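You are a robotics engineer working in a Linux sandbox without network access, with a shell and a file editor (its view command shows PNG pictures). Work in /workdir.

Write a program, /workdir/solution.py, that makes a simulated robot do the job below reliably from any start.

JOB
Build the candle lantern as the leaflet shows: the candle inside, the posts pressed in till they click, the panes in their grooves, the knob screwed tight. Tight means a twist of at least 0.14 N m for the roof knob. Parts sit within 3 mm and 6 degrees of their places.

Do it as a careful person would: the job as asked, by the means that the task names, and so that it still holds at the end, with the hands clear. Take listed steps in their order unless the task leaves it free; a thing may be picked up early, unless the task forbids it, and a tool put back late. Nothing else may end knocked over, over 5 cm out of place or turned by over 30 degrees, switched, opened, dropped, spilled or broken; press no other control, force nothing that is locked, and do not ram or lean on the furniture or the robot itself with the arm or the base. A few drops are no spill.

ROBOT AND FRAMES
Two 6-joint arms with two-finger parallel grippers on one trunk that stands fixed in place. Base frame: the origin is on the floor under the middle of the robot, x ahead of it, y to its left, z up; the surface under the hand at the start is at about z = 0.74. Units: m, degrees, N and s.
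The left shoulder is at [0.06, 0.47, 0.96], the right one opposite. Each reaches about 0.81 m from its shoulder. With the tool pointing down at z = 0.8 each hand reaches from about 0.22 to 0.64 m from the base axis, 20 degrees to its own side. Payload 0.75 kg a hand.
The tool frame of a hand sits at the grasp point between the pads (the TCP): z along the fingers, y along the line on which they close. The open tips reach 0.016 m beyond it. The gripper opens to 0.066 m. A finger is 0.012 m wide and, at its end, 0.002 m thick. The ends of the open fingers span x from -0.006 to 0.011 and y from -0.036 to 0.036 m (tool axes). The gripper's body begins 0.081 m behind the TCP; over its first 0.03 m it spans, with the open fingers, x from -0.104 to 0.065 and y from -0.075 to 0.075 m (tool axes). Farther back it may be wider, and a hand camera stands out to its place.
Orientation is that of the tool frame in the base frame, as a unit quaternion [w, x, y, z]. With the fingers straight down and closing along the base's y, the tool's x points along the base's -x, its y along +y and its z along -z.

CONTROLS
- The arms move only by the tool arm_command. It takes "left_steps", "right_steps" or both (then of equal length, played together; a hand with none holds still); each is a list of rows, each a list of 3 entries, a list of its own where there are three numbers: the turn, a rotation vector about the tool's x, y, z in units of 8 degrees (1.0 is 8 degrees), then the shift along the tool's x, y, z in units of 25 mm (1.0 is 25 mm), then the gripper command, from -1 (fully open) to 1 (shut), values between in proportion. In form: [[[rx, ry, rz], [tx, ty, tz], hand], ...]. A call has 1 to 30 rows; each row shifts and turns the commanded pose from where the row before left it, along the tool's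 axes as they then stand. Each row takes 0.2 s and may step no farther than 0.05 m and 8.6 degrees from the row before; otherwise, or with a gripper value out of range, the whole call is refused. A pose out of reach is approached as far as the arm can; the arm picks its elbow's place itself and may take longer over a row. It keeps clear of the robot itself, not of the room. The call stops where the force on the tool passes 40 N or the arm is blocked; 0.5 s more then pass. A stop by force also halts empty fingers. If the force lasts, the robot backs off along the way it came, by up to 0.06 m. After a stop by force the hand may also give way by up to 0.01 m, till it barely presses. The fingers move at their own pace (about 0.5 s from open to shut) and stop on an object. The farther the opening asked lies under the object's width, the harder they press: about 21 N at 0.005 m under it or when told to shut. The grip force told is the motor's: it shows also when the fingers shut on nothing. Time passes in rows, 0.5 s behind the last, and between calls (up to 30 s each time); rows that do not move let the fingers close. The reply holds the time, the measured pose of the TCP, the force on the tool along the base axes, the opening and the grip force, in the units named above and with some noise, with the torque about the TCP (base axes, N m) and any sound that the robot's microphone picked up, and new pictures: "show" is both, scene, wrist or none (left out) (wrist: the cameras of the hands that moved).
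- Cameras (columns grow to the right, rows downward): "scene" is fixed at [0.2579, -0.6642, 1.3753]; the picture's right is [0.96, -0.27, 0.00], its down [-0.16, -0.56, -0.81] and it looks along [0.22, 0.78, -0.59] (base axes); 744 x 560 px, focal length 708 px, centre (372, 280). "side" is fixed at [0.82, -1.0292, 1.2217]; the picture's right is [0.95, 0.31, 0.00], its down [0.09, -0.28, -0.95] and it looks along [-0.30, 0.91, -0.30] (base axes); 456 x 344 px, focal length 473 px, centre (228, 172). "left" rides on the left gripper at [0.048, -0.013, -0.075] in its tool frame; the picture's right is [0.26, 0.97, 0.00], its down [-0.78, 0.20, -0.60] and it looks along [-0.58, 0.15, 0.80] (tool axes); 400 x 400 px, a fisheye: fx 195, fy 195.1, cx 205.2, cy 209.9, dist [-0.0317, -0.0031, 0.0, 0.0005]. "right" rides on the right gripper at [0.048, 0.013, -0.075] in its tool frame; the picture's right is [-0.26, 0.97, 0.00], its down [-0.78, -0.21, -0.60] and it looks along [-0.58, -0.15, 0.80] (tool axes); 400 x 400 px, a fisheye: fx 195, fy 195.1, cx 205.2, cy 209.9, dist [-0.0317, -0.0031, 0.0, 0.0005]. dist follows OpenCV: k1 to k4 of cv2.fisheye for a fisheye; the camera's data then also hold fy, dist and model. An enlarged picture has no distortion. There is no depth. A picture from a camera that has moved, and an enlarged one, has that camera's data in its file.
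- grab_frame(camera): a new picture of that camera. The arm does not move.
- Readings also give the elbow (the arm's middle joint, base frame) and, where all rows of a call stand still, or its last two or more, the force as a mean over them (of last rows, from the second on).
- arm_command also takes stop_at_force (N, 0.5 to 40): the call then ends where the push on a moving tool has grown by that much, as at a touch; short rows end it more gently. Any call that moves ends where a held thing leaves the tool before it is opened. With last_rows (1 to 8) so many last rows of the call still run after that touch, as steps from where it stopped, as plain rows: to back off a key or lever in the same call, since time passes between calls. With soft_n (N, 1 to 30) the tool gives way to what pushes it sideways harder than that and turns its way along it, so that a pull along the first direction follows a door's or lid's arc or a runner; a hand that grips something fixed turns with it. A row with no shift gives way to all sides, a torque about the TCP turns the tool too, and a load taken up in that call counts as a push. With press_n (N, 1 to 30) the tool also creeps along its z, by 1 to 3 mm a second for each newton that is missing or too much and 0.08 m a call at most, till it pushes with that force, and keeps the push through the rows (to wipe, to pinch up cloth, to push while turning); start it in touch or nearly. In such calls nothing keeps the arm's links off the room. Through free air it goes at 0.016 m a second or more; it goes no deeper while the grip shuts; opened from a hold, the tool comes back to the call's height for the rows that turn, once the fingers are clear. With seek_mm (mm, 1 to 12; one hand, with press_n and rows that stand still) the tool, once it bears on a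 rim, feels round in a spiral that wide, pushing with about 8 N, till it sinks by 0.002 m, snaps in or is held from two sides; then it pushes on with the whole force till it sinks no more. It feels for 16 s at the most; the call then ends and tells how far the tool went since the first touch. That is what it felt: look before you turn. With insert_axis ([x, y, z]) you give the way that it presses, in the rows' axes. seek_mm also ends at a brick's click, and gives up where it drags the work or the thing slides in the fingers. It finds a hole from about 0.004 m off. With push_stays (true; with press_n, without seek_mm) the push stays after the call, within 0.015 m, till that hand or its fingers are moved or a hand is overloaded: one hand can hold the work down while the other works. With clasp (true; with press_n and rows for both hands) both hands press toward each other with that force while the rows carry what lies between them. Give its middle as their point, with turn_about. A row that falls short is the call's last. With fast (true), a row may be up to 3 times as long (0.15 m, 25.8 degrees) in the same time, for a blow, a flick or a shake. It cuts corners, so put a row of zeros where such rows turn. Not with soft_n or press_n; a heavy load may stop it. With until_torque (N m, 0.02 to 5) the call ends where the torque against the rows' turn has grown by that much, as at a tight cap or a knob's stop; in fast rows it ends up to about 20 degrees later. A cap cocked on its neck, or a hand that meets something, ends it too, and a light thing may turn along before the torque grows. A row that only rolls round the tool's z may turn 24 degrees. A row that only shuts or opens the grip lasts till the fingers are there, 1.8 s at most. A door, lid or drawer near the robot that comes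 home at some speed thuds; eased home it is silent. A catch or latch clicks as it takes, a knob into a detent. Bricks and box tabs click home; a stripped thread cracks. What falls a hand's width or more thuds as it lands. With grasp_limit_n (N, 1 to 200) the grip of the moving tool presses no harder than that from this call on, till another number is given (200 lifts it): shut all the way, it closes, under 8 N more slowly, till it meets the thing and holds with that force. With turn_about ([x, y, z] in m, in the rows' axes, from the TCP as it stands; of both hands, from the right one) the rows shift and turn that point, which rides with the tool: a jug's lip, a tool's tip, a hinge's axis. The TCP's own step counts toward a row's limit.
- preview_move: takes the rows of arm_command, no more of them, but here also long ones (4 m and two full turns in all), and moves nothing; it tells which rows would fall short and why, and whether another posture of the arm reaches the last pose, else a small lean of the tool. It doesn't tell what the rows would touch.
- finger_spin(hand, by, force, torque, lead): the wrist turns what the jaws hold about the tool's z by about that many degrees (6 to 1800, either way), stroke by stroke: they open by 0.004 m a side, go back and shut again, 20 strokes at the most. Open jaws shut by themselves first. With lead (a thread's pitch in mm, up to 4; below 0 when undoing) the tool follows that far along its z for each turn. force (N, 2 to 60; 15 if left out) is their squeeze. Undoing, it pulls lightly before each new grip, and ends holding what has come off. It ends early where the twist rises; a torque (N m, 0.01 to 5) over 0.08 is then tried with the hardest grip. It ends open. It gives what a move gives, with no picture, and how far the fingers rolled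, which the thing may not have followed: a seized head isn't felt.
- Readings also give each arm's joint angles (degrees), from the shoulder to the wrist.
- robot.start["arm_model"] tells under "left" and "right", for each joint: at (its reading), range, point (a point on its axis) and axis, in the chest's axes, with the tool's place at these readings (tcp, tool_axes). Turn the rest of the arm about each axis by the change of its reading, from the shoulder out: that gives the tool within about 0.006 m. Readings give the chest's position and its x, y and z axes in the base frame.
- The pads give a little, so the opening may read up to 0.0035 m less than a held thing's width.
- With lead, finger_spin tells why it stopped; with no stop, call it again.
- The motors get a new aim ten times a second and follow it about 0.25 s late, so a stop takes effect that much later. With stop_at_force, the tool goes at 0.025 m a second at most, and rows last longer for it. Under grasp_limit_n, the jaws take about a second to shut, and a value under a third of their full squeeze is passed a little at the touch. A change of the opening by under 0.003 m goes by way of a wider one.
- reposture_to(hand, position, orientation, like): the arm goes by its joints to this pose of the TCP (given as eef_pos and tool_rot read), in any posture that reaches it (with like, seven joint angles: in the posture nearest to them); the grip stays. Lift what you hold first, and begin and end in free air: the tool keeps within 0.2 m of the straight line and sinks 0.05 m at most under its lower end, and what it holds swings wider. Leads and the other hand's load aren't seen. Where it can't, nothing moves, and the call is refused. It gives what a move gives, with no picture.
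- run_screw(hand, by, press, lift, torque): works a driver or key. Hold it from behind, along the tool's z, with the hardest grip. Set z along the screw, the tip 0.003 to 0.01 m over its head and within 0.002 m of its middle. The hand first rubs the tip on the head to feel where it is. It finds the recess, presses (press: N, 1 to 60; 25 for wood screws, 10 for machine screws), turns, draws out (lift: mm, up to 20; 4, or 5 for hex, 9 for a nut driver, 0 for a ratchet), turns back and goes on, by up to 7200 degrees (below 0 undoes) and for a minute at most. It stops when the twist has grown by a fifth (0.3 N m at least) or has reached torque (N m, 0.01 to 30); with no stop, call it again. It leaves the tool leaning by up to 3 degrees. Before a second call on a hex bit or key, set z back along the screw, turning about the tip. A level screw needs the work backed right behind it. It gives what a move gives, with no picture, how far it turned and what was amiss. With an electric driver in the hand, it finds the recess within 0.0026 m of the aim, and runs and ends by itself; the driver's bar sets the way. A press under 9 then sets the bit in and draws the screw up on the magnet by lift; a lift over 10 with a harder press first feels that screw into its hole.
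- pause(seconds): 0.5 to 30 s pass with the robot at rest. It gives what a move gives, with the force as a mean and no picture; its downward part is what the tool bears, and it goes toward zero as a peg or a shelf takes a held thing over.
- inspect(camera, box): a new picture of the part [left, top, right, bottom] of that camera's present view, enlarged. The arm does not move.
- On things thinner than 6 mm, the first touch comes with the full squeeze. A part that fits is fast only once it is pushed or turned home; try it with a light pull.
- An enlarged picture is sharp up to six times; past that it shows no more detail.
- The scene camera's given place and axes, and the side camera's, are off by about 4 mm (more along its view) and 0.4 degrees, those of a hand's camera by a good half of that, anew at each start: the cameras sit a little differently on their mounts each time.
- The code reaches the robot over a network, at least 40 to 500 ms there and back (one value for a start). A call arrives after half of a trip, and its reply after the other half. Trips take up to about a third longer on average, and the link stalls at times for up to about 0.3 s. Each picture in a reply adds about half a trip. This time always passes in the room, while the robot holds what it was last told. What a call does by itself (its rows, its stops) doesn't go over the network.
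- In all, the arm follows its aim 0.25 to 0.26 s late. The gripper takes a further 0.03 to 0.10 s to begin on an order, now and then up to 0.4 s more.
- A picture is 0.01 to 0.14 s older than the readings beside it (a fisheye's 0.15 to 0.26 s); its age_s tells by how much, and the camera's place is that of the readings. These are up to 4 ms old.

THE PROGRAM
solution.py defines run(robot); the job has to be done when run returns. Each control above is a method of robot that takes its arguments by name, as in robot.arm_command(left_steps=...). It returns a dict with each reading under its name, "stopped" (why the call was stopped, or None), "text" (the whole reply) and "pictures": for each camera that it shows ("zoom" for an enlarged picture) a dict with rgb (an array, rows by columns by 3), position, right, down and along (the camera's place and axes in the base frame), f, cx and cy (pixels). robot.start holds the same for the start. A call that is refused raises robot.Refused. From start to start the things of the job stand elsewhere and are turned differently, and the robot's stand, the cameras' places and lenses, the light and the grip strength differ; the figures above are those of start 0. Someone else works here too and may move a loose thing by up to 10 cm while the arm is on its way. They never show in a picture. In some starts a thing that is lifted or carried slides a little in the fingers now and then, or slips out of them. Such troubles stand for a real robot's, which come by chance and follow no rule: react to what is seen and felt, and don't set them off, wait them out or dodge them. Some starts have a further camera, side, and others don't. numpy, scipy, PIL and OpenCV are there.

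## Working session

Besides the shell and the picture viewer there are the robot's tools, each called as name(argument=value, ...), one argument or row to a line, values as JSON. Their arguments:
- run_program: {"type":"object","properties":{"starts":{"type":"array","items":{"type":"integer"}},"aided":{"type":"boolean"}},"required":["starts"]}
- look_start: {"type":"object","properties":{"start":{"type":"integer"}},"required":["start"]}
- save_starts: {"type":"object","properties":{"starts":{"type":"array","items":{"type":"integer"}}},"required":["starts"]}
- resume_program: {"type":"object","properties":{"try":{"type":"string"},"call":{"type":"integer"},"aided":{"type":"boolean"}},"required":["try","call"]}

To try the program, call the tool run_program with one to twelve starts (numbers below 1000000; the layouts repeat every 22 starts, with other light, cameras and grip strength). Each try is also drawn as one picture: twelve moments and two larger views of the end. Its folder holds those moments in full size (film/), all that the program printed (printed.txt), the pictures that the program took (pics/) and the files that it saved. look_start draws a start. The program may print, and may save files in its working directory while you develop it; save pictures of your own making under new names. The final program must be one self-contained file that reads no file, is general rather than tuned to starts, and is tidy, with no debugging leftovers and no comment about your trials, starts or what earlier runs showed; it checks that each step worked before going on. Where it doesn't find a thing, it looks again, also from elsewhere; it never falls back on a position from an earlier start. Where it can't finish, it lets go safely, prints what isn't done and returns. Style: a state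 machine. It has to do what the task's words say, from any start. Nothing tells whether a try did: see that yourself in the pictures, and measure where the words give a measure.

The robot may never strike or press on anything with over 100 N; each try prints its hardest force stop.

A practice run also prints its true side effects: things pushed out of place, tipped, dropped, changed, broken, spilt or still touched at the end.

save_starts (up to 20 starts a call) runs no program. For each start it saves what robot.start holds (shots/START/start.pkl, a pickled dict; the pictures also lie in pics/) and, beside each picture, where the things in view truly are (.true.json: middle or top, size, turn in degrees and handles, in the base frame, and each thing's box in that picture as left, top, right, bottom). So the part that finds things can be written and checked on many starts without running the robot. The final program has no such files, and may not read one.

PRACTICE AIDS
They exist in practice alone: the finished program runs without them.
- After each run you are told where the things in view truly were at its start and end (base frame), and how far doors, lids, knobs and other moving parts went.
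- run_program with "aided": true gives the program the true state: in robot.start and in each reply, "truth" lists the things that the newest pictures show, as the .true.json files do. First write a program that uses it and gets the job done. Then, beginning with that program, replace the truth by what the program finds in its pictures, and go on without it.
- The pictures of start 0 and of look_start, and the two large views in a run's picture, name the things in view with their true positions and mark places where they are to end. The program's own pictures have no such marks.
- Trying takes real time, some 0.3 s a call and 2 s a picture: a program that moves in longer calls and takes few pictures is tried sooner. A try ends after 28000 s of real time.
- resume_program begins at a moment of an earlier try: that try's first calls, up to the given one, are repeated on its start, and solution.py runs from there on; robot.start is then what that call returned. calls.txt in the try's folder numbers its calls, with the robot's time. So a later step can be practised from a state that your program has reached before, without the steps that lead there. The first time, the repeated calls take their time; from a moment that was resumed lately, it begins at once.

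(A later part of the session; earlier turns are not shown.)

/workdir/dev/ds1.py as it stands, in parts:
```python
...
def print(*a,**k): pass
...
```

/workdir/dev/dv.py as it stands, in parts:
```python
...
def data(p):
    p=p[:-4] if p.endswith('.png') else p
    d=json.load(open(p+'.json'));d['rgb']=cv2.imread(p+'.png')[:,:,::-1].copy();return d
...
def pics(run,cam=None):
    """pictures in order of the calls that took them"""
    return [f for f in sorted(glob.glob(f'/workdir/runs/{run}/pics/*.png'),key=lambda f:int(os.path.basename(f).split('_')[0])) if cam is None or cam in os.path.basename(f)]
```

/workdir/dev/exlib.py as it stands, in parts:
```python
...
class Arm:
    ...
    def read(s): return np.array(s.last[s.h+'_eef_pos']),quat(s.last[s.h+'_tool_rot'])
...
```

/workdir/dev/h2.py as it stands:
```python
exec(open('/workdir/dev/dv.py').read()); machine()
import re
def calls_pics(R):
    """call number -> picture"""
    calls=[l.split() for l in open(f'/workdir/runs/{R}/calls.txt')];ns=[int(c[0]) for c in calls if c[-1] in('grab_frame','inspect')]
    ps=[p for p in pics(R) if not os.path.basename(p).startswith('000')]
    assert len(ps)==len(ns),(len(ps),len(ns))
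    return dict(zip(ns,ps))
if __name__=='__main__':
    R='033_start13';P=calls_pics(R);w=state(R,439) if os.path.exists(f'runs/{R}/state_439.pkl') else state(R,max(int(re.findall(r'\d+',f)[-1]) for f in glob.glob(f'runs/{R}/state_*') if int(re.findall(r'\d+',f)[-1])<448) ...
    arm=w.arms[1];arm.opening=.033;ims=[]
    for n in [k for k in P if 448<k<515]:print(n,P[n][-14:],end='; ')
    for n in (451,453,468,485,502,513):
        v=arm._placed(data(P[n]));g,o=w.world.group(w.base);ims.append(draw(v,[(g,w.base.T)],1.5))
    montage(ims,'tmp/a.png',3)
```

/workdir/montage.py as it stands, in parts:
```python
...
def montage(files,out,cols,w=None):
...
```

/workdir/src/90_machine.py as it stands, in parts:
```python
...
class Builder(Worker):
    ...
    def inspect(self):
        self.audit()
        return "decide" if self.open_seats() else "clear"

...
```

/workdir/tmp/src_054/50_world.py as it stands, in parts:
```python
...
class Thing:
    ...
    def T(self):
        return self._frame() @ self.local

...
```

View /workdir/runs/058_start291/film.png

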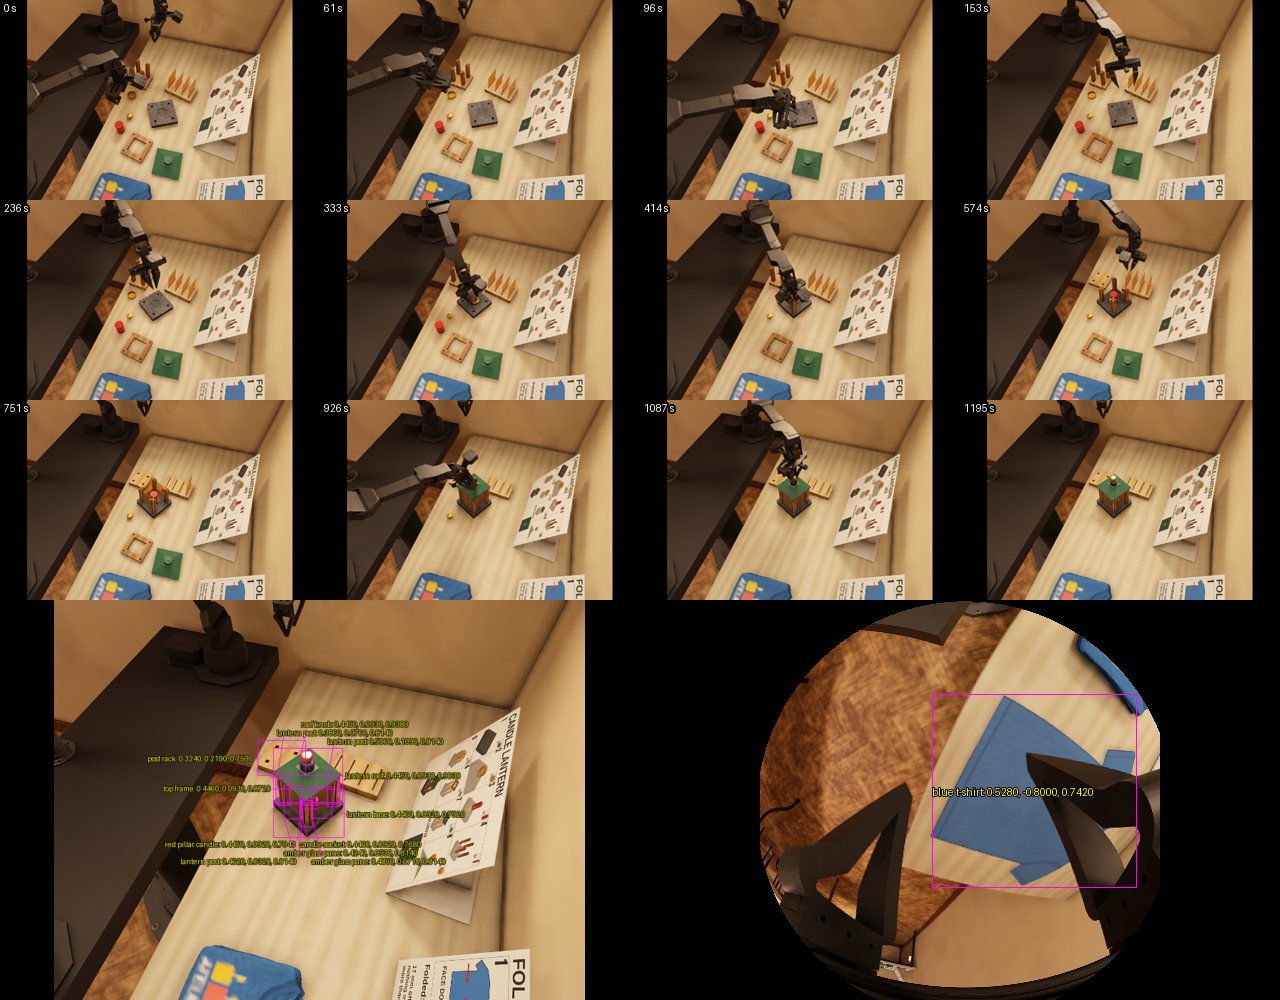

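```bash
cd /workdir; cat > tmp/m.py <<'EOF'
exec(open('/workdir/dev/h2.py').read().split("if __name__")[0])
for R in ('058_start291','058_start292','058_start297'):
    P=calls_pics(R);T={int(l.split()[0]):l.split()[1] for l in open(f'runs/{R}/calls.txt')}
    sc=[n for n,p in P.items() if 'scene' in p];print(R,[(n,T[n]) for n in sc])
    for n in sc[2:-1]: print('  ',[(k,os.path.basename(P[k]),np.round(data(P[k])['position'],3).tolist()) for k in P if n-22<k<n])
EOF
python3 tmp/m.py
```

```text
058_start291 [(1, '0.1'), (6, '11.0'), (73, '223.9'), (382, '751.1'), (591, '1148.8')]
   []
   [(361, '401_zoom.png', [0.422, 0.15, 1.004]), (370, '411_left.png', [0.423, 0.149, 0.986]), (372, '413_left.png', [0.601, 0.278, 0.906])]
058_start292 [(1, '0.2'), (6, '12.4'), (394, '764.3'), (619, '1210.2')]
   [(373, '414_left.png', [0.386, 0.139, 0.996]), (374, '415_zoom.png', [0.386, 0.139, 0.996]), (382, '423_left.png', [0.386, 0.139, 0.978]), (384, '425_left.png', [0.608, 0.285, 0.941])]
058_start297 [(1, '0.2'), (6, '12.2'), (379, '786.2'), (570, '1191.7')]
   [(359, '400_left.png', [0.346, 0.098, 1.007]), (360, '401_zoom.png', [0.346, 0.098, 1.007]), (369, '410_left.png', [0.347, 0.099, 0.981]), (373, '414_right.png', [0.391, -0.239, 0.839])]
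```

```bash
cd /workdir; cat > tmp/m.py <<'EOF'
exec(open('/workdir/dev/h2.py').read().split("if __name__")[0])
ims=[]
for R,a,b in (('058_start291',372,383),('058_start292',384,395),('058_start297',373,380)):
    P=calls_pics(R);ims+=[cv2.resize(cv2.imread(P[a]),None,fx=1.4,fy=1.4),cv2.imread(P[b])]
    print(open(f'runs/{R}/calls.txt').read().split('\n')[a-1:b])
montage(ims,'tmp/a.png',2)
EOF
python3 tmp/m.py; sed -n 1,270p src/40_arm.py
```

```text
['372 731.9 s grab_frame', '373 733.4 s arm_command', '374 734.8 s arm_command', '375 737.4 s arm_command', '376 739.6 s arm_command', '377 740.8 s arm_command', '378 741.8 s arm_command', '379 743.2 s arm_command', '380 745.4 s arm_command', '381 751.0 s arm_command', '382 751.1 s grab_frame', '383 751.2 s inspect']
['384 745.7 s grab_frame', '385 747.7 s arm_command', '386 749.4 s arm_command', '387 751.8 s arm_command', '388 753.3 s arm_command', '389 754.7 s arm_command', '390 755.8 s arm_command', '391 757.2 s arm_command', '392 759.7 s arm_command', '393 764.2 s arm_command', '394 764.3 s grab_frame', '395 764.6 s inspect']
['373 772.5 s grab_frame', '374 773.9 s arm_command', '375 775.3 s arm_command', '376 777.9 s arm_command', '377 782.1 s arm_command', '378 786.0 s arm_command', '379 786.2 s grab_frame', '380 786.6 s inspect']


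# ---------------------------------------------------------------- the arms

UPPER_ARM, FOREARM, WRIST = 0.30594, 0.3, 0.1998
TOOL_AXES = np.array([[0, 0, 1.0], [0, 1, 0], [-1, 0, 0]])
JOINT_LOW = np.array([-150, -150, 16, -110, 14, -170]) * DEG
JOINT_HIGH = np.array([150, -9.2, 150, 110, 122, 170]) * DEG
STIFFNESS = np.array([4.0, 5.0, 4.5, 2.0, 2.8, 1.0]) / DEG
FULL_OPENING = 0.066


class Trouble(Exception):
    """A step did not go as planned; the state machine looks again and decides anew."""


def forward(q):
    """The tool's pose from the shoulder."""
    upper = rot_z(q[0]) @ rot_y(q[1])
    lower = upper @ rot_y(q[2])
    hand = lower @ rot_x(q[3]) @ rot_y(q[4]) @ rot_x(q[5])
    return pose(UPPER_ARM * upper[:, 0] + FOREARM * lower[:, 0] + WRIST * hand[:, 0], hand @ TOOL_AXES)


def backward(T):
    """The elbow-up joint angles for a tool pose from the shoulder; the elbow is straight where it is too far."""
    x, y, z = T[:3, 3] - WRIST * T[:3, 2]
    bend = (x * x + y * y + z * z - UPPER_ARM ** 2 - FOREARM ** 2) / (2 * UPPER_ARM * FOREARM)
    elbow = math.acos(min(1.0, max(-1.0, bend)))
    swing = math.atan2(y, x)
    crook = math.atan2(FOREARM * math.sin(elbow), UPPER_ARM + FOREARM * math.cos(elbow))
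    lift = -math.atan2(z, math.hypot(x, y)) - crook
    M = (rot_z(swing) @ rot_y(lift + elbow)).T @ T[:3, :3] @ TOOL_AXES.T
    return np.array([swing, lift, elbow, math.atan2(M[1, 0], -M[2, 0]), math.acos(min(1.0, max(-1.0, M[0, 0]))),
                     math.atan2(M[0, 1], M[0, 2])])


def pointing(heading, pitch=0.0):
    """The tool's axes with the fingers down, leaning by pitch toward heading and closing across it."""
    return rot_z(heading) @ rot_y(-pitch) @ np.diag([-1.0, 1, -1])


def levers(q):
    """How the tool shifts and turns along its own axes for a turn of each joint."""
    here = forward(q)
    return np.stack([gap(here, forward(q + d)) for d in np.eye(6) * 1e-6], axis=1) / 1e-6


class Friction:
    """Learns where the joints come to rest: at their aim plus sag, short of it by drag in the way they came."""

    REVERSAL = np.array([0.08, 0.1, 0.15, 0.12, 0.15, 0.12]) * DEG
    DRIFT = np.r_[0.2, 0.4, 0.4, 0.4, 0.4, 0.4, 0.02, 0.08, 0.04, 0.02, 0.02, 0.02] * DEG
    SCATTER = np.r_[[0.5 * MM] * 3, [0.17 * DEG] * 3]

    def __init__(self):
        self.sag = np.array([0, 0.65, 0, 0, 0, 0]) * DEG
        self.drag = np.array([0.14, 0.78, 0.36, 0.2, 0.25, 0.15]) * DEG
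        self.doubt = np.diag((2 * self.DRIFT) ** 2)

    def forget(self, share):
        self.doubt += np.diag(self.DRIFT ** 2) * min(share, 1.0)

    def learn(self, q, miss, ways):
        back = np.linalg.inv(levers(q))
        noise = back @ np.diag(self.SCATTER ** 2) @ back.T + np.diag((0.4 * self.REVERSAL) ** 2)
        H = np.hstack([np.eye(6), -np.diag(ways)])
        gain = self.doubt @ H.T @ np.linalg.inv(H @ self.doubt @ H.T + noise)
        step = gain @ miss
        self.sag = np.clip(self.sag + step[:6], -5 * DEG, 5 * DEG)
        self.drag = np.clip(self.drag + step[6:], 0, 2 * DEG)
        self.doubt = self.doubt - gain @ H @ self.doubt


class Arm:
    """Moves one arm in true poses. Its flaws are the offsets of its joints, its root and its camera."""

    spread = np.r_[[3 * DEG] * 6, [3 * MM] * 3, [0.2 * DEG] * 3, [2.5 * MM] * 3, [0.3 * DEG] * 3]
    jitter = np.r_[[0.25 * MM] * 3, [0.07 * DEG] * 3]

    def __init__(self, robot, name):
        self.robot, self.name = robot, name
        self.side = 1 if name == "left" else -1
        self.shoulder = pose((0.06, 0.47 * self.side, 0.96))
        self.flaws = np.zeros(len(self.spread))
        self.held, self.holds = None, []
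        self.asked = FULL_OPENING
        self.snaps, self.adrift = 0, False
        self._read(robot.start)
        self.mount = inv(self.shoulder @ forward(self.q)) @ View(robot.start["pictures"][name]).T
        self.friction = Friction()
        self.aim = self.shoulder @ forward(self.q - self.friction.sag)

    def _read(self, reply):
        w, x, y, z = reply[self.name + "_tool_rot"]
        read = pose(reply[self.name + "_eef_pos"], Rotation.from_quat([x, y, z, w]).as_matrix())
        self.q = backward(inv(self.shoulder) @ read)
        self.opening = reply[self.name + "_gripper_width"]
        self.force = np.array(reply[self.name + "_contact_force"])  #D
        self.twist = float(np.dot(reply[self.name + "_torque"], -self.tool[:3, 2]))
        self.snaps += "snap" in reply.get("text", "")

    def tool_at(self, q, flaws=None):
        flaws = self.flaws if flaws is None else flaws
        return nudged(self.shoulder, flaws[6:12]) @ forward(q + flaws[:6])

    def camera_at(self, q, flaws=None):
        flaws = self.flaws if flaws is None else flaws
        return nudged(self.tool_at(q, flaws) @ self.mount, flaws[12:])

    @property
    def tool(self):
        return self.tool_at(self.q)

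    def joints(self, T):
        """The joint angles for a true pose of the tool. Where that is too far, the elbow still stays a little bent."""
        q = backward(inv(nudged(self.shoulder, self.flaws[6:12])) @ T) - self.flaws[:6]
        return q + np.array([0, -0.5, 1, 0, -0.5, 0]) * max(0.0, 12 * DEG - q[2])

    def slack(self, T):
        """How far the joint nearest to its limit is from it, in radians; below zero out of reach."""
        q = self.joints(T)
        return float(min((q - JOINT_LOW).min(), (JOINT_HIGH - q).min()))

    def heading_to(self, point):
        return math.atan2(point[1] - self.shoulder[1, 3], point[0] - self.shoulder[0, 3])

    # -- commands

    def _row(self, step):
        grip = float(np.clip(1 - 2 * self.asked / FULL_OPENING, -1, 1))
        return [(step[3:] / (8 * DEG)).tolist(), (step[:3] / (25 * MM)).tolist(), grip]

    def _send(self, rows, options):
        """Plays the rows. True if they ended early at the torque that the options ask for."""
        size = math.ceil(len(rows) / math.ceil(len(rows) / 30))
        for first in range(0, len(rows), size):
            try:
                reply = self.robot.arm_command(**{self.name + "_steps": rows[first:first + size]}, **options)
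            except self.robot.Refused as refusal:
                self.aim = self.shoulder @ forward(self.q)
                raise Trouble(f"the {self.name} arm refused: {refusal}") from refusal
            self._read(reply)
            self.adrift |= "out of reach" in reply["text"]
            if reply["stopped"]:
                self.aim, self.adrift = self.shoulder @ forward(self.q), False
                if "until_torque" in options and "torque" in reply["stopped"]:
                    return True
                raise Trouble(f"the {self.name} arm {reply['stopped']}")
        return False

    def _aim_at(self, path, options):
        """Aims at the joint angles of the path, one row for each, more where a step is too long."""
        rows = []
        for q in path:
            goal = self.shoulder @ forward(q - self.friction.sag)
            step = gap(self.aim, goal)
            for left in range(max(1, math.ceil(max(norm(step[:3]) / 0.048, norm(step[3:]) / (8.3 * DEG)))), 0, -1):
                step = gap(self.aim, goal) / left
                rows.append(self._row(step))
                self.aim = nudged(self.aim, step)
        self._send(rows, options)

    def _bend(self, q, force):
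        """How much farther the soft joints must aim for the tool to push with that force."""
        return levers(q)[:3].T @ self.tool_at(q)[:3, :3].T @ force / STIFFNESS

    def follow(self, path, free=True, push=None, pull=None, **options):
        """Follows a path of joint angles, each aimed at beyond its friction.

        In free air the miss at its end teaches the friction, or else where the aim lies, if a row has fallen short.
        push is a force that builds up at the end of the path; pull is one that is kept up all the way.
        """
        friction, ways, aims = self.friction, np.zeros(6), []
        for before, q in zip([self.q] + path, path):
            ways = np.clip(ways + (q - before) / friction.REVERSAL, -1, 1)
            aims.append(q + friction.drag * ways)
        friction.forget(0.004 + np.abs(path[-1] - self.q).max() / (40 * DEG))
        if pull is not None:
            aims = [aim + self._bend(path[-1], pull) for aim in aims + aims[-1:]]
        elif push is not None:
            count = 2 + int(norm(push) / 2)
            aims += [aims[-1] + self._bend(path[-1], push) * min(1.0, k / count) for k in range(1, count + 3)]
        else:
            aims += aims[-1:] * 2 + path[-1:]
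        self._aim_at(aims, options)
        if free and self.adrift:
            self.aim, self.adrift = self.shoulder @ forward(self.q - friction.sag), False
            friction.forget(1.0)
        elif free:
            friction.learn(self.q, self.q - path[-1], ways)

    def haul(self, way, press):
        """Drags what the fingers pinch along tool poses, pulling the harder the more it lags. Gives the last lag.

        Far behind, it waits for the thing and bears down on it less; where the fingers climb, it bears down more.
        """
        pull, way, waits = np.zeros(3), list(way), 0
        while way and waits < 5:
            self.follow(self.line(self.tool, way[0], 0.02), free=False, pull=pull - press * UP)
            miss = way[0][:3, 3] - self.tool[:3, 3]
            lag, climb = norm(miss[:2]), max(0.0, -miss[2] - 0.5 * MM)
            print("    haul", len(way), (miss * 1000).round(1), pull.round(1), round(press, 1), self.force, round(self.opening * 1000, 1))  #D
            press = float(np.clip(press + 2000 * climb - 2 * (lag > 0.02 and not climb), 0, 12))
            pull = pull + 280 * miss * (1, 1, 0)
            pull *= min(1.0, 22 / max(norm(pull), 1e-9))
            way, waits = (way, waits + 1) if lag > (0.024 if len(way) > 1 else 0.0045) else (way[1:], 0)
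        return lag

    def roll(self, angle, step, rests=0, **options):
        """Turns the last joint alone. True if a torque that the options ask for has ended the turn."""
        count = max(1, math.ceil(abs(angle) / step))
        self.aim = self.aim @ pose(R=rot_z(angle))
        rows = [self._row(np.r_[np.zeros(5), angle / count])] * count + [self._row(np.zeros(6))] * rests
        return self._send(rows, options)

    def relax(self):
        """Stops pushing."""
        self._aim_at([self.q] * 2, {})

    def grip(self, opening, **options):
        self.asked = min(opening, FULL_OPENING)
        self._send([self._row(np.zeros(6))] * 3, options)

    def line(self, start, end, pace):
        """Joint angles along a straight line, so many metres to the row."""
        step = gap(start, end)
        count = max(1, math.ceil(max(norm(step[:3]) / pace, norm(step[3:]) / (4 * pace))))
        return [self.joints(nudged(start, step * k / count)) for k in range(1, count + 1)]

    def glide(self, T, pace=0.01, **how):
        self.follow(self.line(self.tool, T, pace), **how)

    def settle(self, T, within, height, point=(0, 0, 0), tries=6):
        """Comes to rest at T in free air, with that point of the tool's frame so near to its place."""
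        for attempt in range(tries + 1):
            miss = apply(T, point) - apply(self.tool, point)
            if attempt >= 2: print("    settle", attempt, (miss * 1000).round(1), (self.q / DEG).round(), (self.friction.sag / DEG).round(2), self.force)  #D
            if (norm(miss[:2]) < within and abs(miss[2]) < height and norm(gap(self.tool, T)[3:]) < 0.8 * DEG
                    or attempt == tries or attempt >= 3 and norm(miss) > 7 * MM):
                return miss
            self.glide(T, 0.008)

    # -- pictures

    def hand_solids(self, T, opening):
        fingers = [(FINGERS[side], T @ pose((0, side * opening / 2, 0))) for side in (-1, 1)]
        return fingers + [(PALM, T), (LENSES[self.side], T)]

    def solids(self, q):
        """The upper arm, the forearm and the hand at those joint angles."""
        upper = self.shoulder @ pose(R=rot_z(q[0]) @ rot_y(q[1]))
        return [(LINK, upper), (LINK, upper @ pose((UPPER_ARM, 0, 0), rot_y(q[2]))),
                *self.hand_solids(self.tool_at(q), self.opening)]

    def _placed(self, data):
        view = View(data)
        view.owner, view.q = self, backward(inv(self.shoulder) @ view.T @ inv(self.mount))
        view.T = self.camera_at(view.q)
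        view.blockers = self.hand_solids(self.tool_at(view.q), self.opening)[:3]
        return view

    def look(self):
        return self._placed(self.robot.grab_frame(camera=self.name)["pictures"][self.name])

    def zoom(self, view, points):
        """An enlarged picture round those points of the view."""
        return self._placed(self.robot.inspect(camera=self.name, box=view.box(points))["pictures"]["zoom"])
```

View /workdir/tmp/a.png

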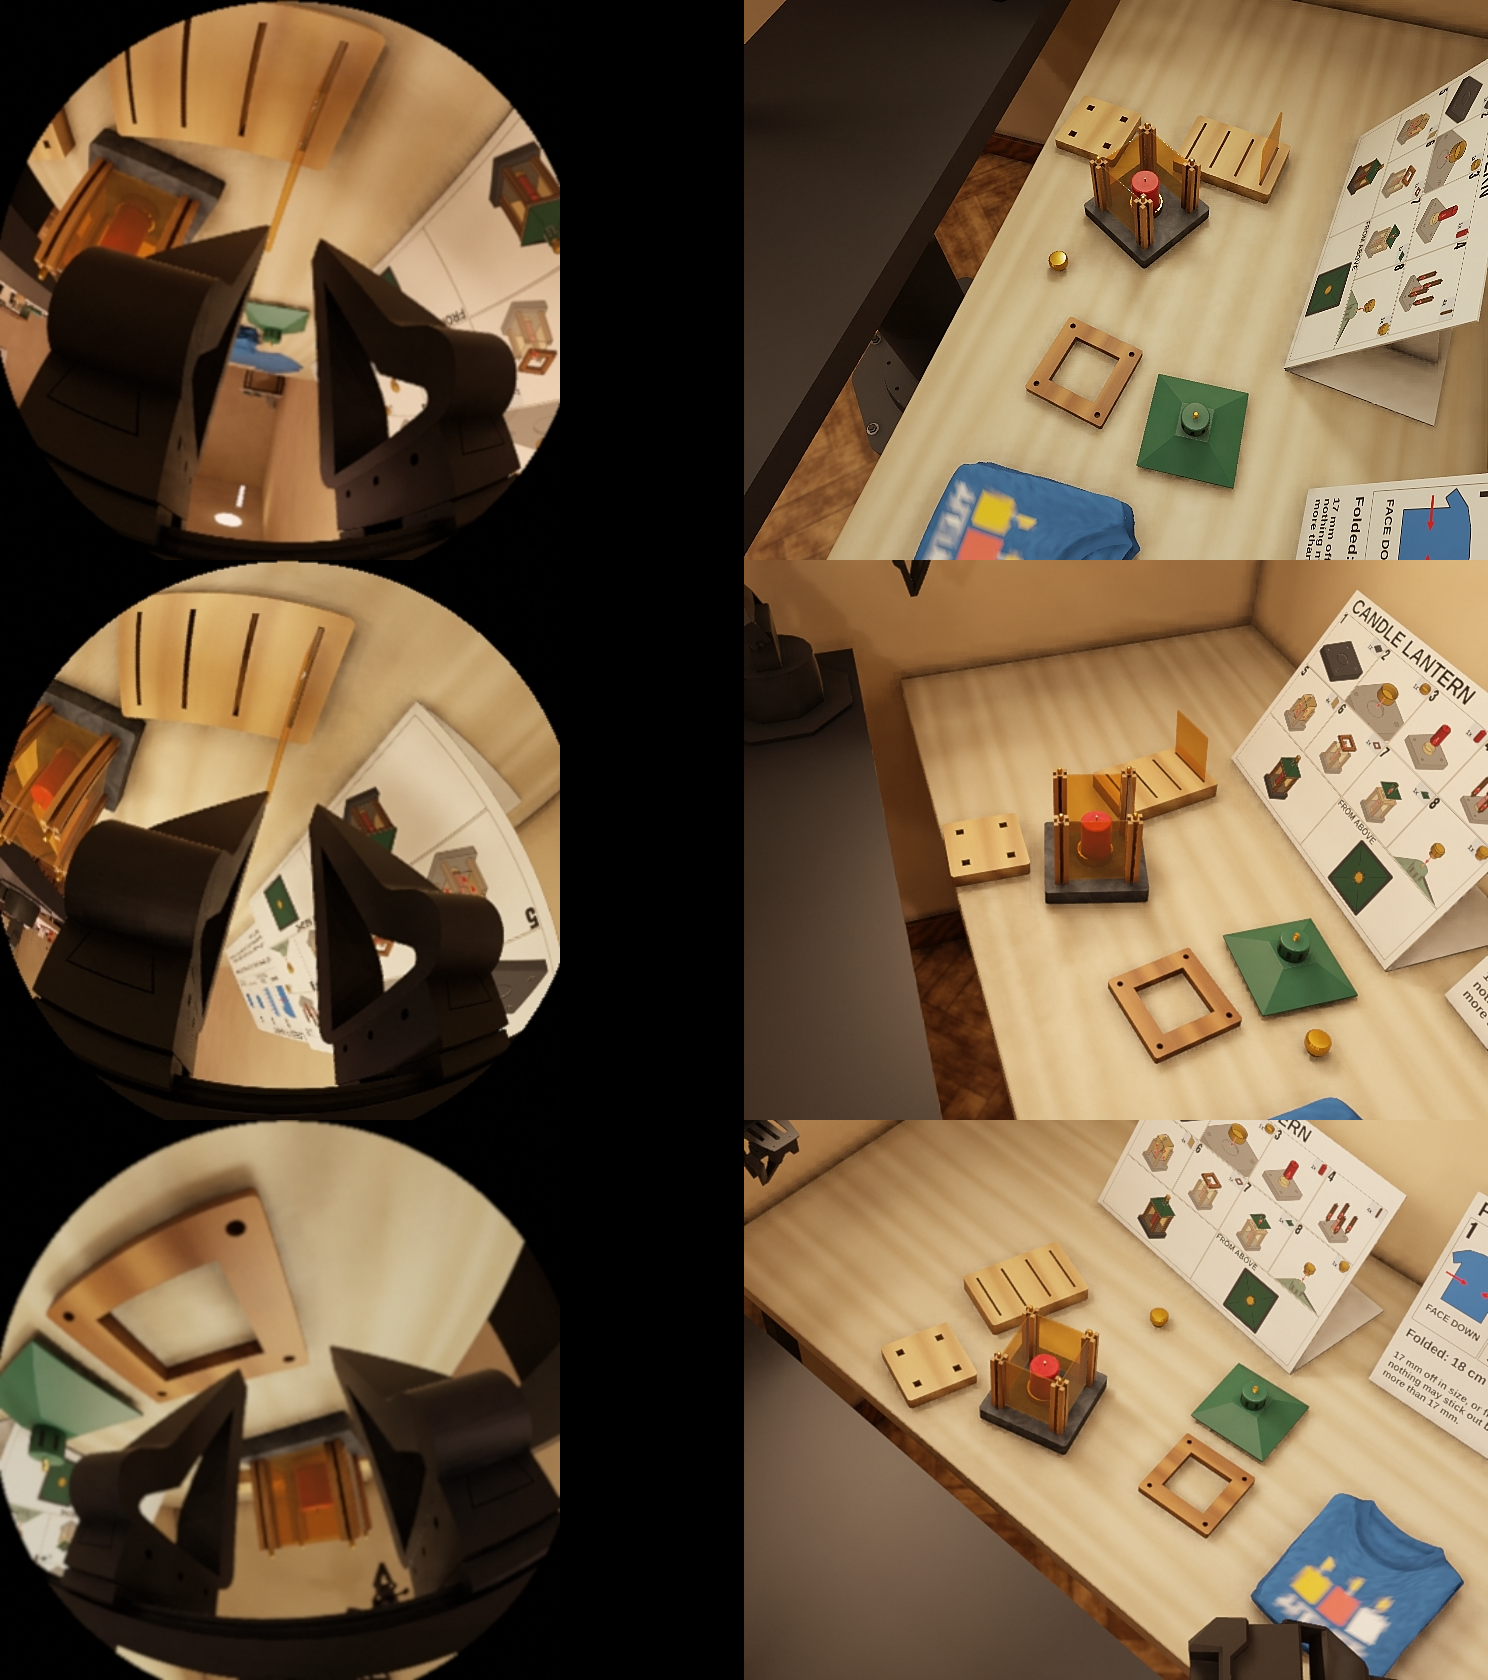

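```bash
cd /workdir; cat > solution.py <<'EOF'
def run(robot):
    print(robot.start["text"])
    robot.grab_frame(camera="left")
    robot.inspect(camera="left", box=[120, 90, 300, 270])
    import numpy as np
    for cam in ("scene", "side"):
        try:
            d = robot.grab_frame(camera=cam)["pictures"][cam]
        except Exception as e:
            continue
        p = np.array(robot.start["left_eef_pos"]) - d["position"]
        u = d["cx"] + d["f"] * p @ d["right"] / (p @ d["along"]); v = d["cy"] + d["f"] * p @ d["down"] / (p @ d["along"])
        robot.inspect(camera=cam, box=[int(max(0, u - 90)), int(max(0, v - 90)), int(u + 90), int(v + 45)])
EOF
```

```text
(no output)
```

resume_program(
  try="058_start291",
  call=376,
  aided=true,
)

```text
start 291: the program ran to its end; ended at 740 s after 6 calls; force stops 0; side effects: lantern pane is still touched; picture: runs/059_start291/film.png
truly, at the start (base frame, m): lantern base middle [0.505, 0.039, 0.752], turned -151.0 degrees; candle socket middle [0.314, 0.103, 0.748], turned 56.0 degrees; red pillar candle middle [0.34, -0.104, 0.771], turned 91.0 degrees; amber glass pane middle [0.502, 0.232, 0.796], turned -104.0 degrees; amber glass pane middle [0.543, 0.221, 0.796], turned -104.0 degrees; amber glass pane middle [0.582, 0.211, 0.796], turned -104.0 degrees; amber glass pane middle [0.618, 0.202, 0.796], turned -104.0 degrees; top frame middle [0.445, -0.162, 0.746], turned -100.0 degrees; lantern roof middle [0.599, -0.193, 0.772], turned -86.0 degrees; lantern post middle [0.301, 0.251, 0.809], turned -98.0 degrees; lantern post middle [0.293, 0.192, 0.809], turned -98.0 degrees; lantern post middle [0.361, 0.243, 0.809], turned -98.0 degrees; lantern post middle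 [0.353, 0.184, 0.809], turned -98.0 degrees; roof knob middle [0.355, -0.025, 0.751], turned 180.0 degrees; post rack middle [0.327, 0.217, 0.75], turned -98.0 degrees; pane rack middle [0.561, 0.216, 0.752], turned -104.0 degrees
truly, at the end (base frame, m): lantern base middle [0.446, 0.092, 0.752], turned -120.0 degrees; candle socket middle [0.446, 0.092, 0.768], turned 0.0 degrees; red pillar candle middle [0.445, 0.092, 0.794], turned 69.0 degrees; amber glass pane middle [0.425, 0.053, 0.814], turned -30.0 degrees; amber glass pane middle [0.468, 0.131, 0.814], turned -29.0 degrees; amber glass pane middle [0.408, 0.113, 0.814], turned -120.0 degrees; amber glass pane middle [0.601, 0.217, 0.796], turned -97.0 degrees; top frame middle [0.445, -0.162, 0.746], turned -100.0 degrees; lantern roof middle [0.599, -0.193, 0.772], turned -86.0 degrees; lantern post middle [0.463, 0.032, 0.814], turned -120.0 degrees; lantern post middle [0.506, 0.109, 0.814], turned -119.0 degrees; lantern post middle [0.386, 0.076, 0.814], turned -120.0 degrees; lantern post middle [0.429, 0.152, 0.814], turned -120.0 degrees; roof knob middle [0.355, -0.025, 0.751], turned 180.0 degrees; pane rack middle [0.541, 0.226, 0.752], turned -97.0 degrees; leaflet middle [0.802, 0.117, 0.873], turned -95.0 degrees
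t: 739.6
left_eef_pos: [0.6043, 0.2016, 0.8537]
left_tool_rot: [0.177, 0.759, 0.607, -0.152]
left_contact_force: [-16.1, 6.4, 29.7]
left_torque: [-0.4, 0.27, 0.09]
left_gripper_width: 0.0177
left_gripper_force: 0.0
left_joint angles: [18.0, 55.1, 0.0, 44.7, 27.0, 74.1, -90.9]
left_elbow: [0.3254, 0.384, 1.0816]
right_eef_pos: [0.2536, -0.7039, 1.0008]
right_tool_rot: [0.014, 0.442, 0.897, 0.004]
right_contact_force: [0.2, 0.7, 0.6]
right_torque: [-0.02, 0.01, 0.02]
right_gripper_width: 0.0661
right_gripper_force: 0.1
right_joint angles: [-51.1, -10.1, 0.0, 112.6, 1.1, 76.2, 1.1]
right_elbow: [0.0629, -0.4751, 1.2665]
left joints allow a turn about the tool's z of: [80.0, -260.0]
chest position: [-0.0005, -0.0, 0.9599]
chest axes: [[1.0, 0.0, 0.0006], [0.0, 1.0, 0.0002], [-0.0006, -0.0002, 1.0]]
```

```bash
cd /workdir; cp tmp/solution_058.py solution.py; d=$(ls -td runs/* | head -1); echo $d; ls $d/pics; cat > tmp/m.py <<EOF
exec(open('/workdir/dev/h2.py').read().split("if __name__")[0])
montage([cv2.imread(p) for p in pics('$d'[5:]) if 'zoom' in p or 'left' in p][-4:],'tmp/a.png',2)
EOF
python3 tmp/m.py
```

```text
runs/059_start291
419_left.json
419_left.png
420_zoom.json
420_zoom.png
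421_scene.json
421_scene.png
422_zoom.json
422_zoom.png
423_side.json
423_side.png
424_zoom.json
424_zoom.png
```

View /workdir/tmp/a.png

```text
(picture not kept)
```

```bash
cd /workdir; cmp solution.py tmp/solution_058.py && echo same; grep -l "does not get to the pane\|fetch: the left arm stopped" runs/04[4-9]*/log.txt runs/05*/log.txt runs/05*/printed.txt; for f in $(grep -l "does not get to the pane" runs/04[0-9]*/log.txt runs/05*/log.txt); do echo $f; grep -B12 "does not get to the pane" $f | cut -c1-170; done | head -70; echo; grep -h -A8 "plan pane seat" runs/053*/log.txt | grep "track pane rack\|pinch pane" | head -60
```

```text
same
runs/050_start262/log.txt
runs/050_start262/printed.txt
runs/051_start271/printed.txt
runs/058_start291/printed.txt
runs/058_start292/printed.txt
runs/050_start262/log.txt
  lower 0.0 push 5: [ 0.37 -0.21  0.56] [-0.07  0.18 -0.03] [-3.4  7.2  7.8] 2.1
-- release #400 t=825.3
  track base 0.92 0.6 669 [0.33 0.42 0.27] [-0.06  0.01 -0.3 ]
  seated 0.98 108 [ 0.13  0.19 -0.28] [-0.19  0.4   0.2 ] match 0.57
== state 404 decide t=830.5 cpu=104
-- fetch #404 t=830.5
  plan pane seat 0.38 left [606.4 206.4 820.0] yaw -82.0 lean [ 1.4 -9.9] -> [341.5 56.4 838.0] yaw -4.6 lean [ 9.9 -0.8]
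  track pane rack 0.96 0.67 261 [-0.34 -1.18  0.01] [ 0.    0.   -0.08]
  other base 0.61 233
  other post rack 0.66 47
    settle 2 [ 1.6 -0.9  9.1] [-24. -16.  24.  -7.  78.  64.] [-0.28  1.03  0.35  0.2   0.31 -0.17] [19.3 -8.1 -2. ]
    settle 3 [-2.4  2.4 -5.5] [-24. -16.  21.  -6.  80.  64.] [-0.34  0.9   0.03  0.19  0.3  -0.23] [10.3 -4.3  0.8]
fetch: the hand does not get to the pane

  track pane rack 0.86 0.5 261 [0.08 0.01 0.21] [-0.03  0.   -0.03]
  pinch pane miss [-0.4  0.4 -0.8] opening 1.9
  track pane rack 0.94 0.56 193 [1.28 0.94 0.19] [-0.01 -0.   -0.71]
  pinch pane miss [0.5 0.5 0.6] opening 2.0
  track pane rack 0.93 0.59 261 [-0.1  -0.24  0.1 ] [-0.  0. -0.]
  pinch pane miss [ 0.9 -0.7  1.3] opening 2.0
  track pane rack 0.98 0.66 160 [-0.43  0.09  0.14] [-0.    0.    0.01]
  pinch pane miss [-0.6  0.8 -2.5] opening 2.1
  track pane rack 0.87 0.59 201 [-0.07 -0.29  0.41] [-0.06  0.01  0.08]
  pinch pane miss [-0.3 -0.8 -0.2] opening 2.0
  track pane rack 0.98 0.58 261 [-0.22  0.11  0.04] [-0.    0.   -0.19]
  pinch pane miss [ 1.3 -0.1  1.1] opening 2.0
  track pane rack 0.95 0.6 247 [0.74 0.15 0.17] [-0.01  0.   -0.16]
  pinch pane miss [-1.6 -0.9 -2.3] opening 2.0
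  track pane rack 1.0 0.64 163 [-0.96 -1.79  0.07] [-0.   0.  -0.2]
  pinch pane miss [-0.4  0.1  0.4] opening 2.3
  track pane rack 0.96 0.58 261 [0.16 0.32 0.19] [-0.01  0.    0.07]
  pinch pane miss [-0.8  1.   0.3] opening 2.3
  track pane rack 0.96 0.6 261 [-0.23 -0.49  0.12] [-0.    0.   -0.03]
  pinch pane miss [-0.3  0.   0.6] opening 2.1
  track pane rack 0.96 0.61 256 [-0.75 -1.37  0.18] [-0.01  0.    0.03]
  pinch pane miss [-0.6  0.6 -1.2] opening 2.1
  track pane rack 1.0 0.69 261 [0.49 1.66 0.08] [ 0.    0.   -0.03]
  pinch pane miss [ 0.6 -0.2 -1.1] opening 1.9
  track pane rack 0.89 0.54 261 [0.54 0.16 0.16] [-0.01  0.    0.07]
  pinch pane miss [0.1 0.3 1. ] opening 2.0
  track pane rack 0.96 0.57 193 [-0.03  0.47  0.02] [ 0.01 -0.01  0.02]
  pinch pane miss [0.3 0.  1. ] opening 1.9
  track pane rack 0.92 0.54 261 [ 0.81 -0.19 -0.62] [-0.02 -0.01 -0.01]
  pinch pane miss [-0.6  0.1  0.9] opening 1.8
  track pane rack 0.99 0.69 261 [-2.95 -1.13  0.21] [ 0.01  0.01 -0.  ]
  pinch pane miss [-0.6 -1.6  2.5] opening 2.2
  track pane rack 0.98 0.56 261 [0.66 0.79 0.06] [ 0.   -0.01  0.18]
  pinch pane miss [-0.  -0.1 -0.5] opening 2.2
  track pane rack 0.93 0.56 190 [-0.69 -0.56  0.03] [-0.    0.   -0.03]
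  pinch pane miss [-0.  -0.   0.1] opening 1.9
  track pane rack 0.99 0.63 192 [ 0.01 -0.01  0.38] [ 0.02 -0.   -0.04]
  pinch pane miss [-0.   0.   0.3] opening 2.0
  track pane rack 0.97 0.67 261 [-1.33  0.38 -0.48] [-0.04  0.01 -0.21]
  pinch pane miss [-2.2  0.5 -2.1] opening 2.0
  track pane rack 0.88 0.53 261 [0.5  0.46 0.15] [-0.02 -0.    0.  ]
  pinch pane miss [-0.7  0.3 -0.1] opening 2.2
  track pane rack 0.95 0.56 261 [-0.    0.23  0.11] [-0.   -0.   -0.01]
  pinch pane miss [-0.3 -0.   1.1] opening 2.0
  track pane rack 0.95 0.57 211 [ 0.14 -0.    0.07] [-0.   -0.   -0.02]
  pinch pane miss [-0.1  0.5  0.1] opening 2.1
  track pane rack 0.99 0.65 251 [ 0.13  0.19 -0.01] [-0.    0.    0.03]
  pinch pane miss [1.2 0.  2.1] opening 1.8
  track pane rack 0.94 0.54 260 [0.11 0.15 0.24] [-0.03 -0.    0.05]
  pinch pane miss [ 0.6  0.5 -0.8] opening 1.9
  track pane rack 0.97 0.6 249 [0.14 0.13 0.15] [-0.    0.   -0.06]
  pinch pane miss [ 0.   0.8 -0.9] opening 1.9
  track pane rack 0.98 0.62 169 [-0.08  0.17  0.11] [-0.01 -0.    0.01]
  pinch pane miss [-0.4 -0.1  1.1] opening 1.9
  track pane rack 0.99 0.71 230 [0.09 0.01 0.16] [ 0.01  0.   -0.06]
  pinch pane miss [-0.1  0.4 -0.4] opening 2.0
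  track pane rack 0.89 0.59 190 [-0.3   0.26  0.05] [ 0.03 -0.   -0.11]
  pinch pane miss [-0.4  0.2  1.3] opening 2.0
  track pane rack 0.97 0.59 193 [ 0.05 -0.02  0.19] [-0.01 -0.    0.02]
  pinch pane miss [-0.5  0.3 -1.1] opening 2.0
```

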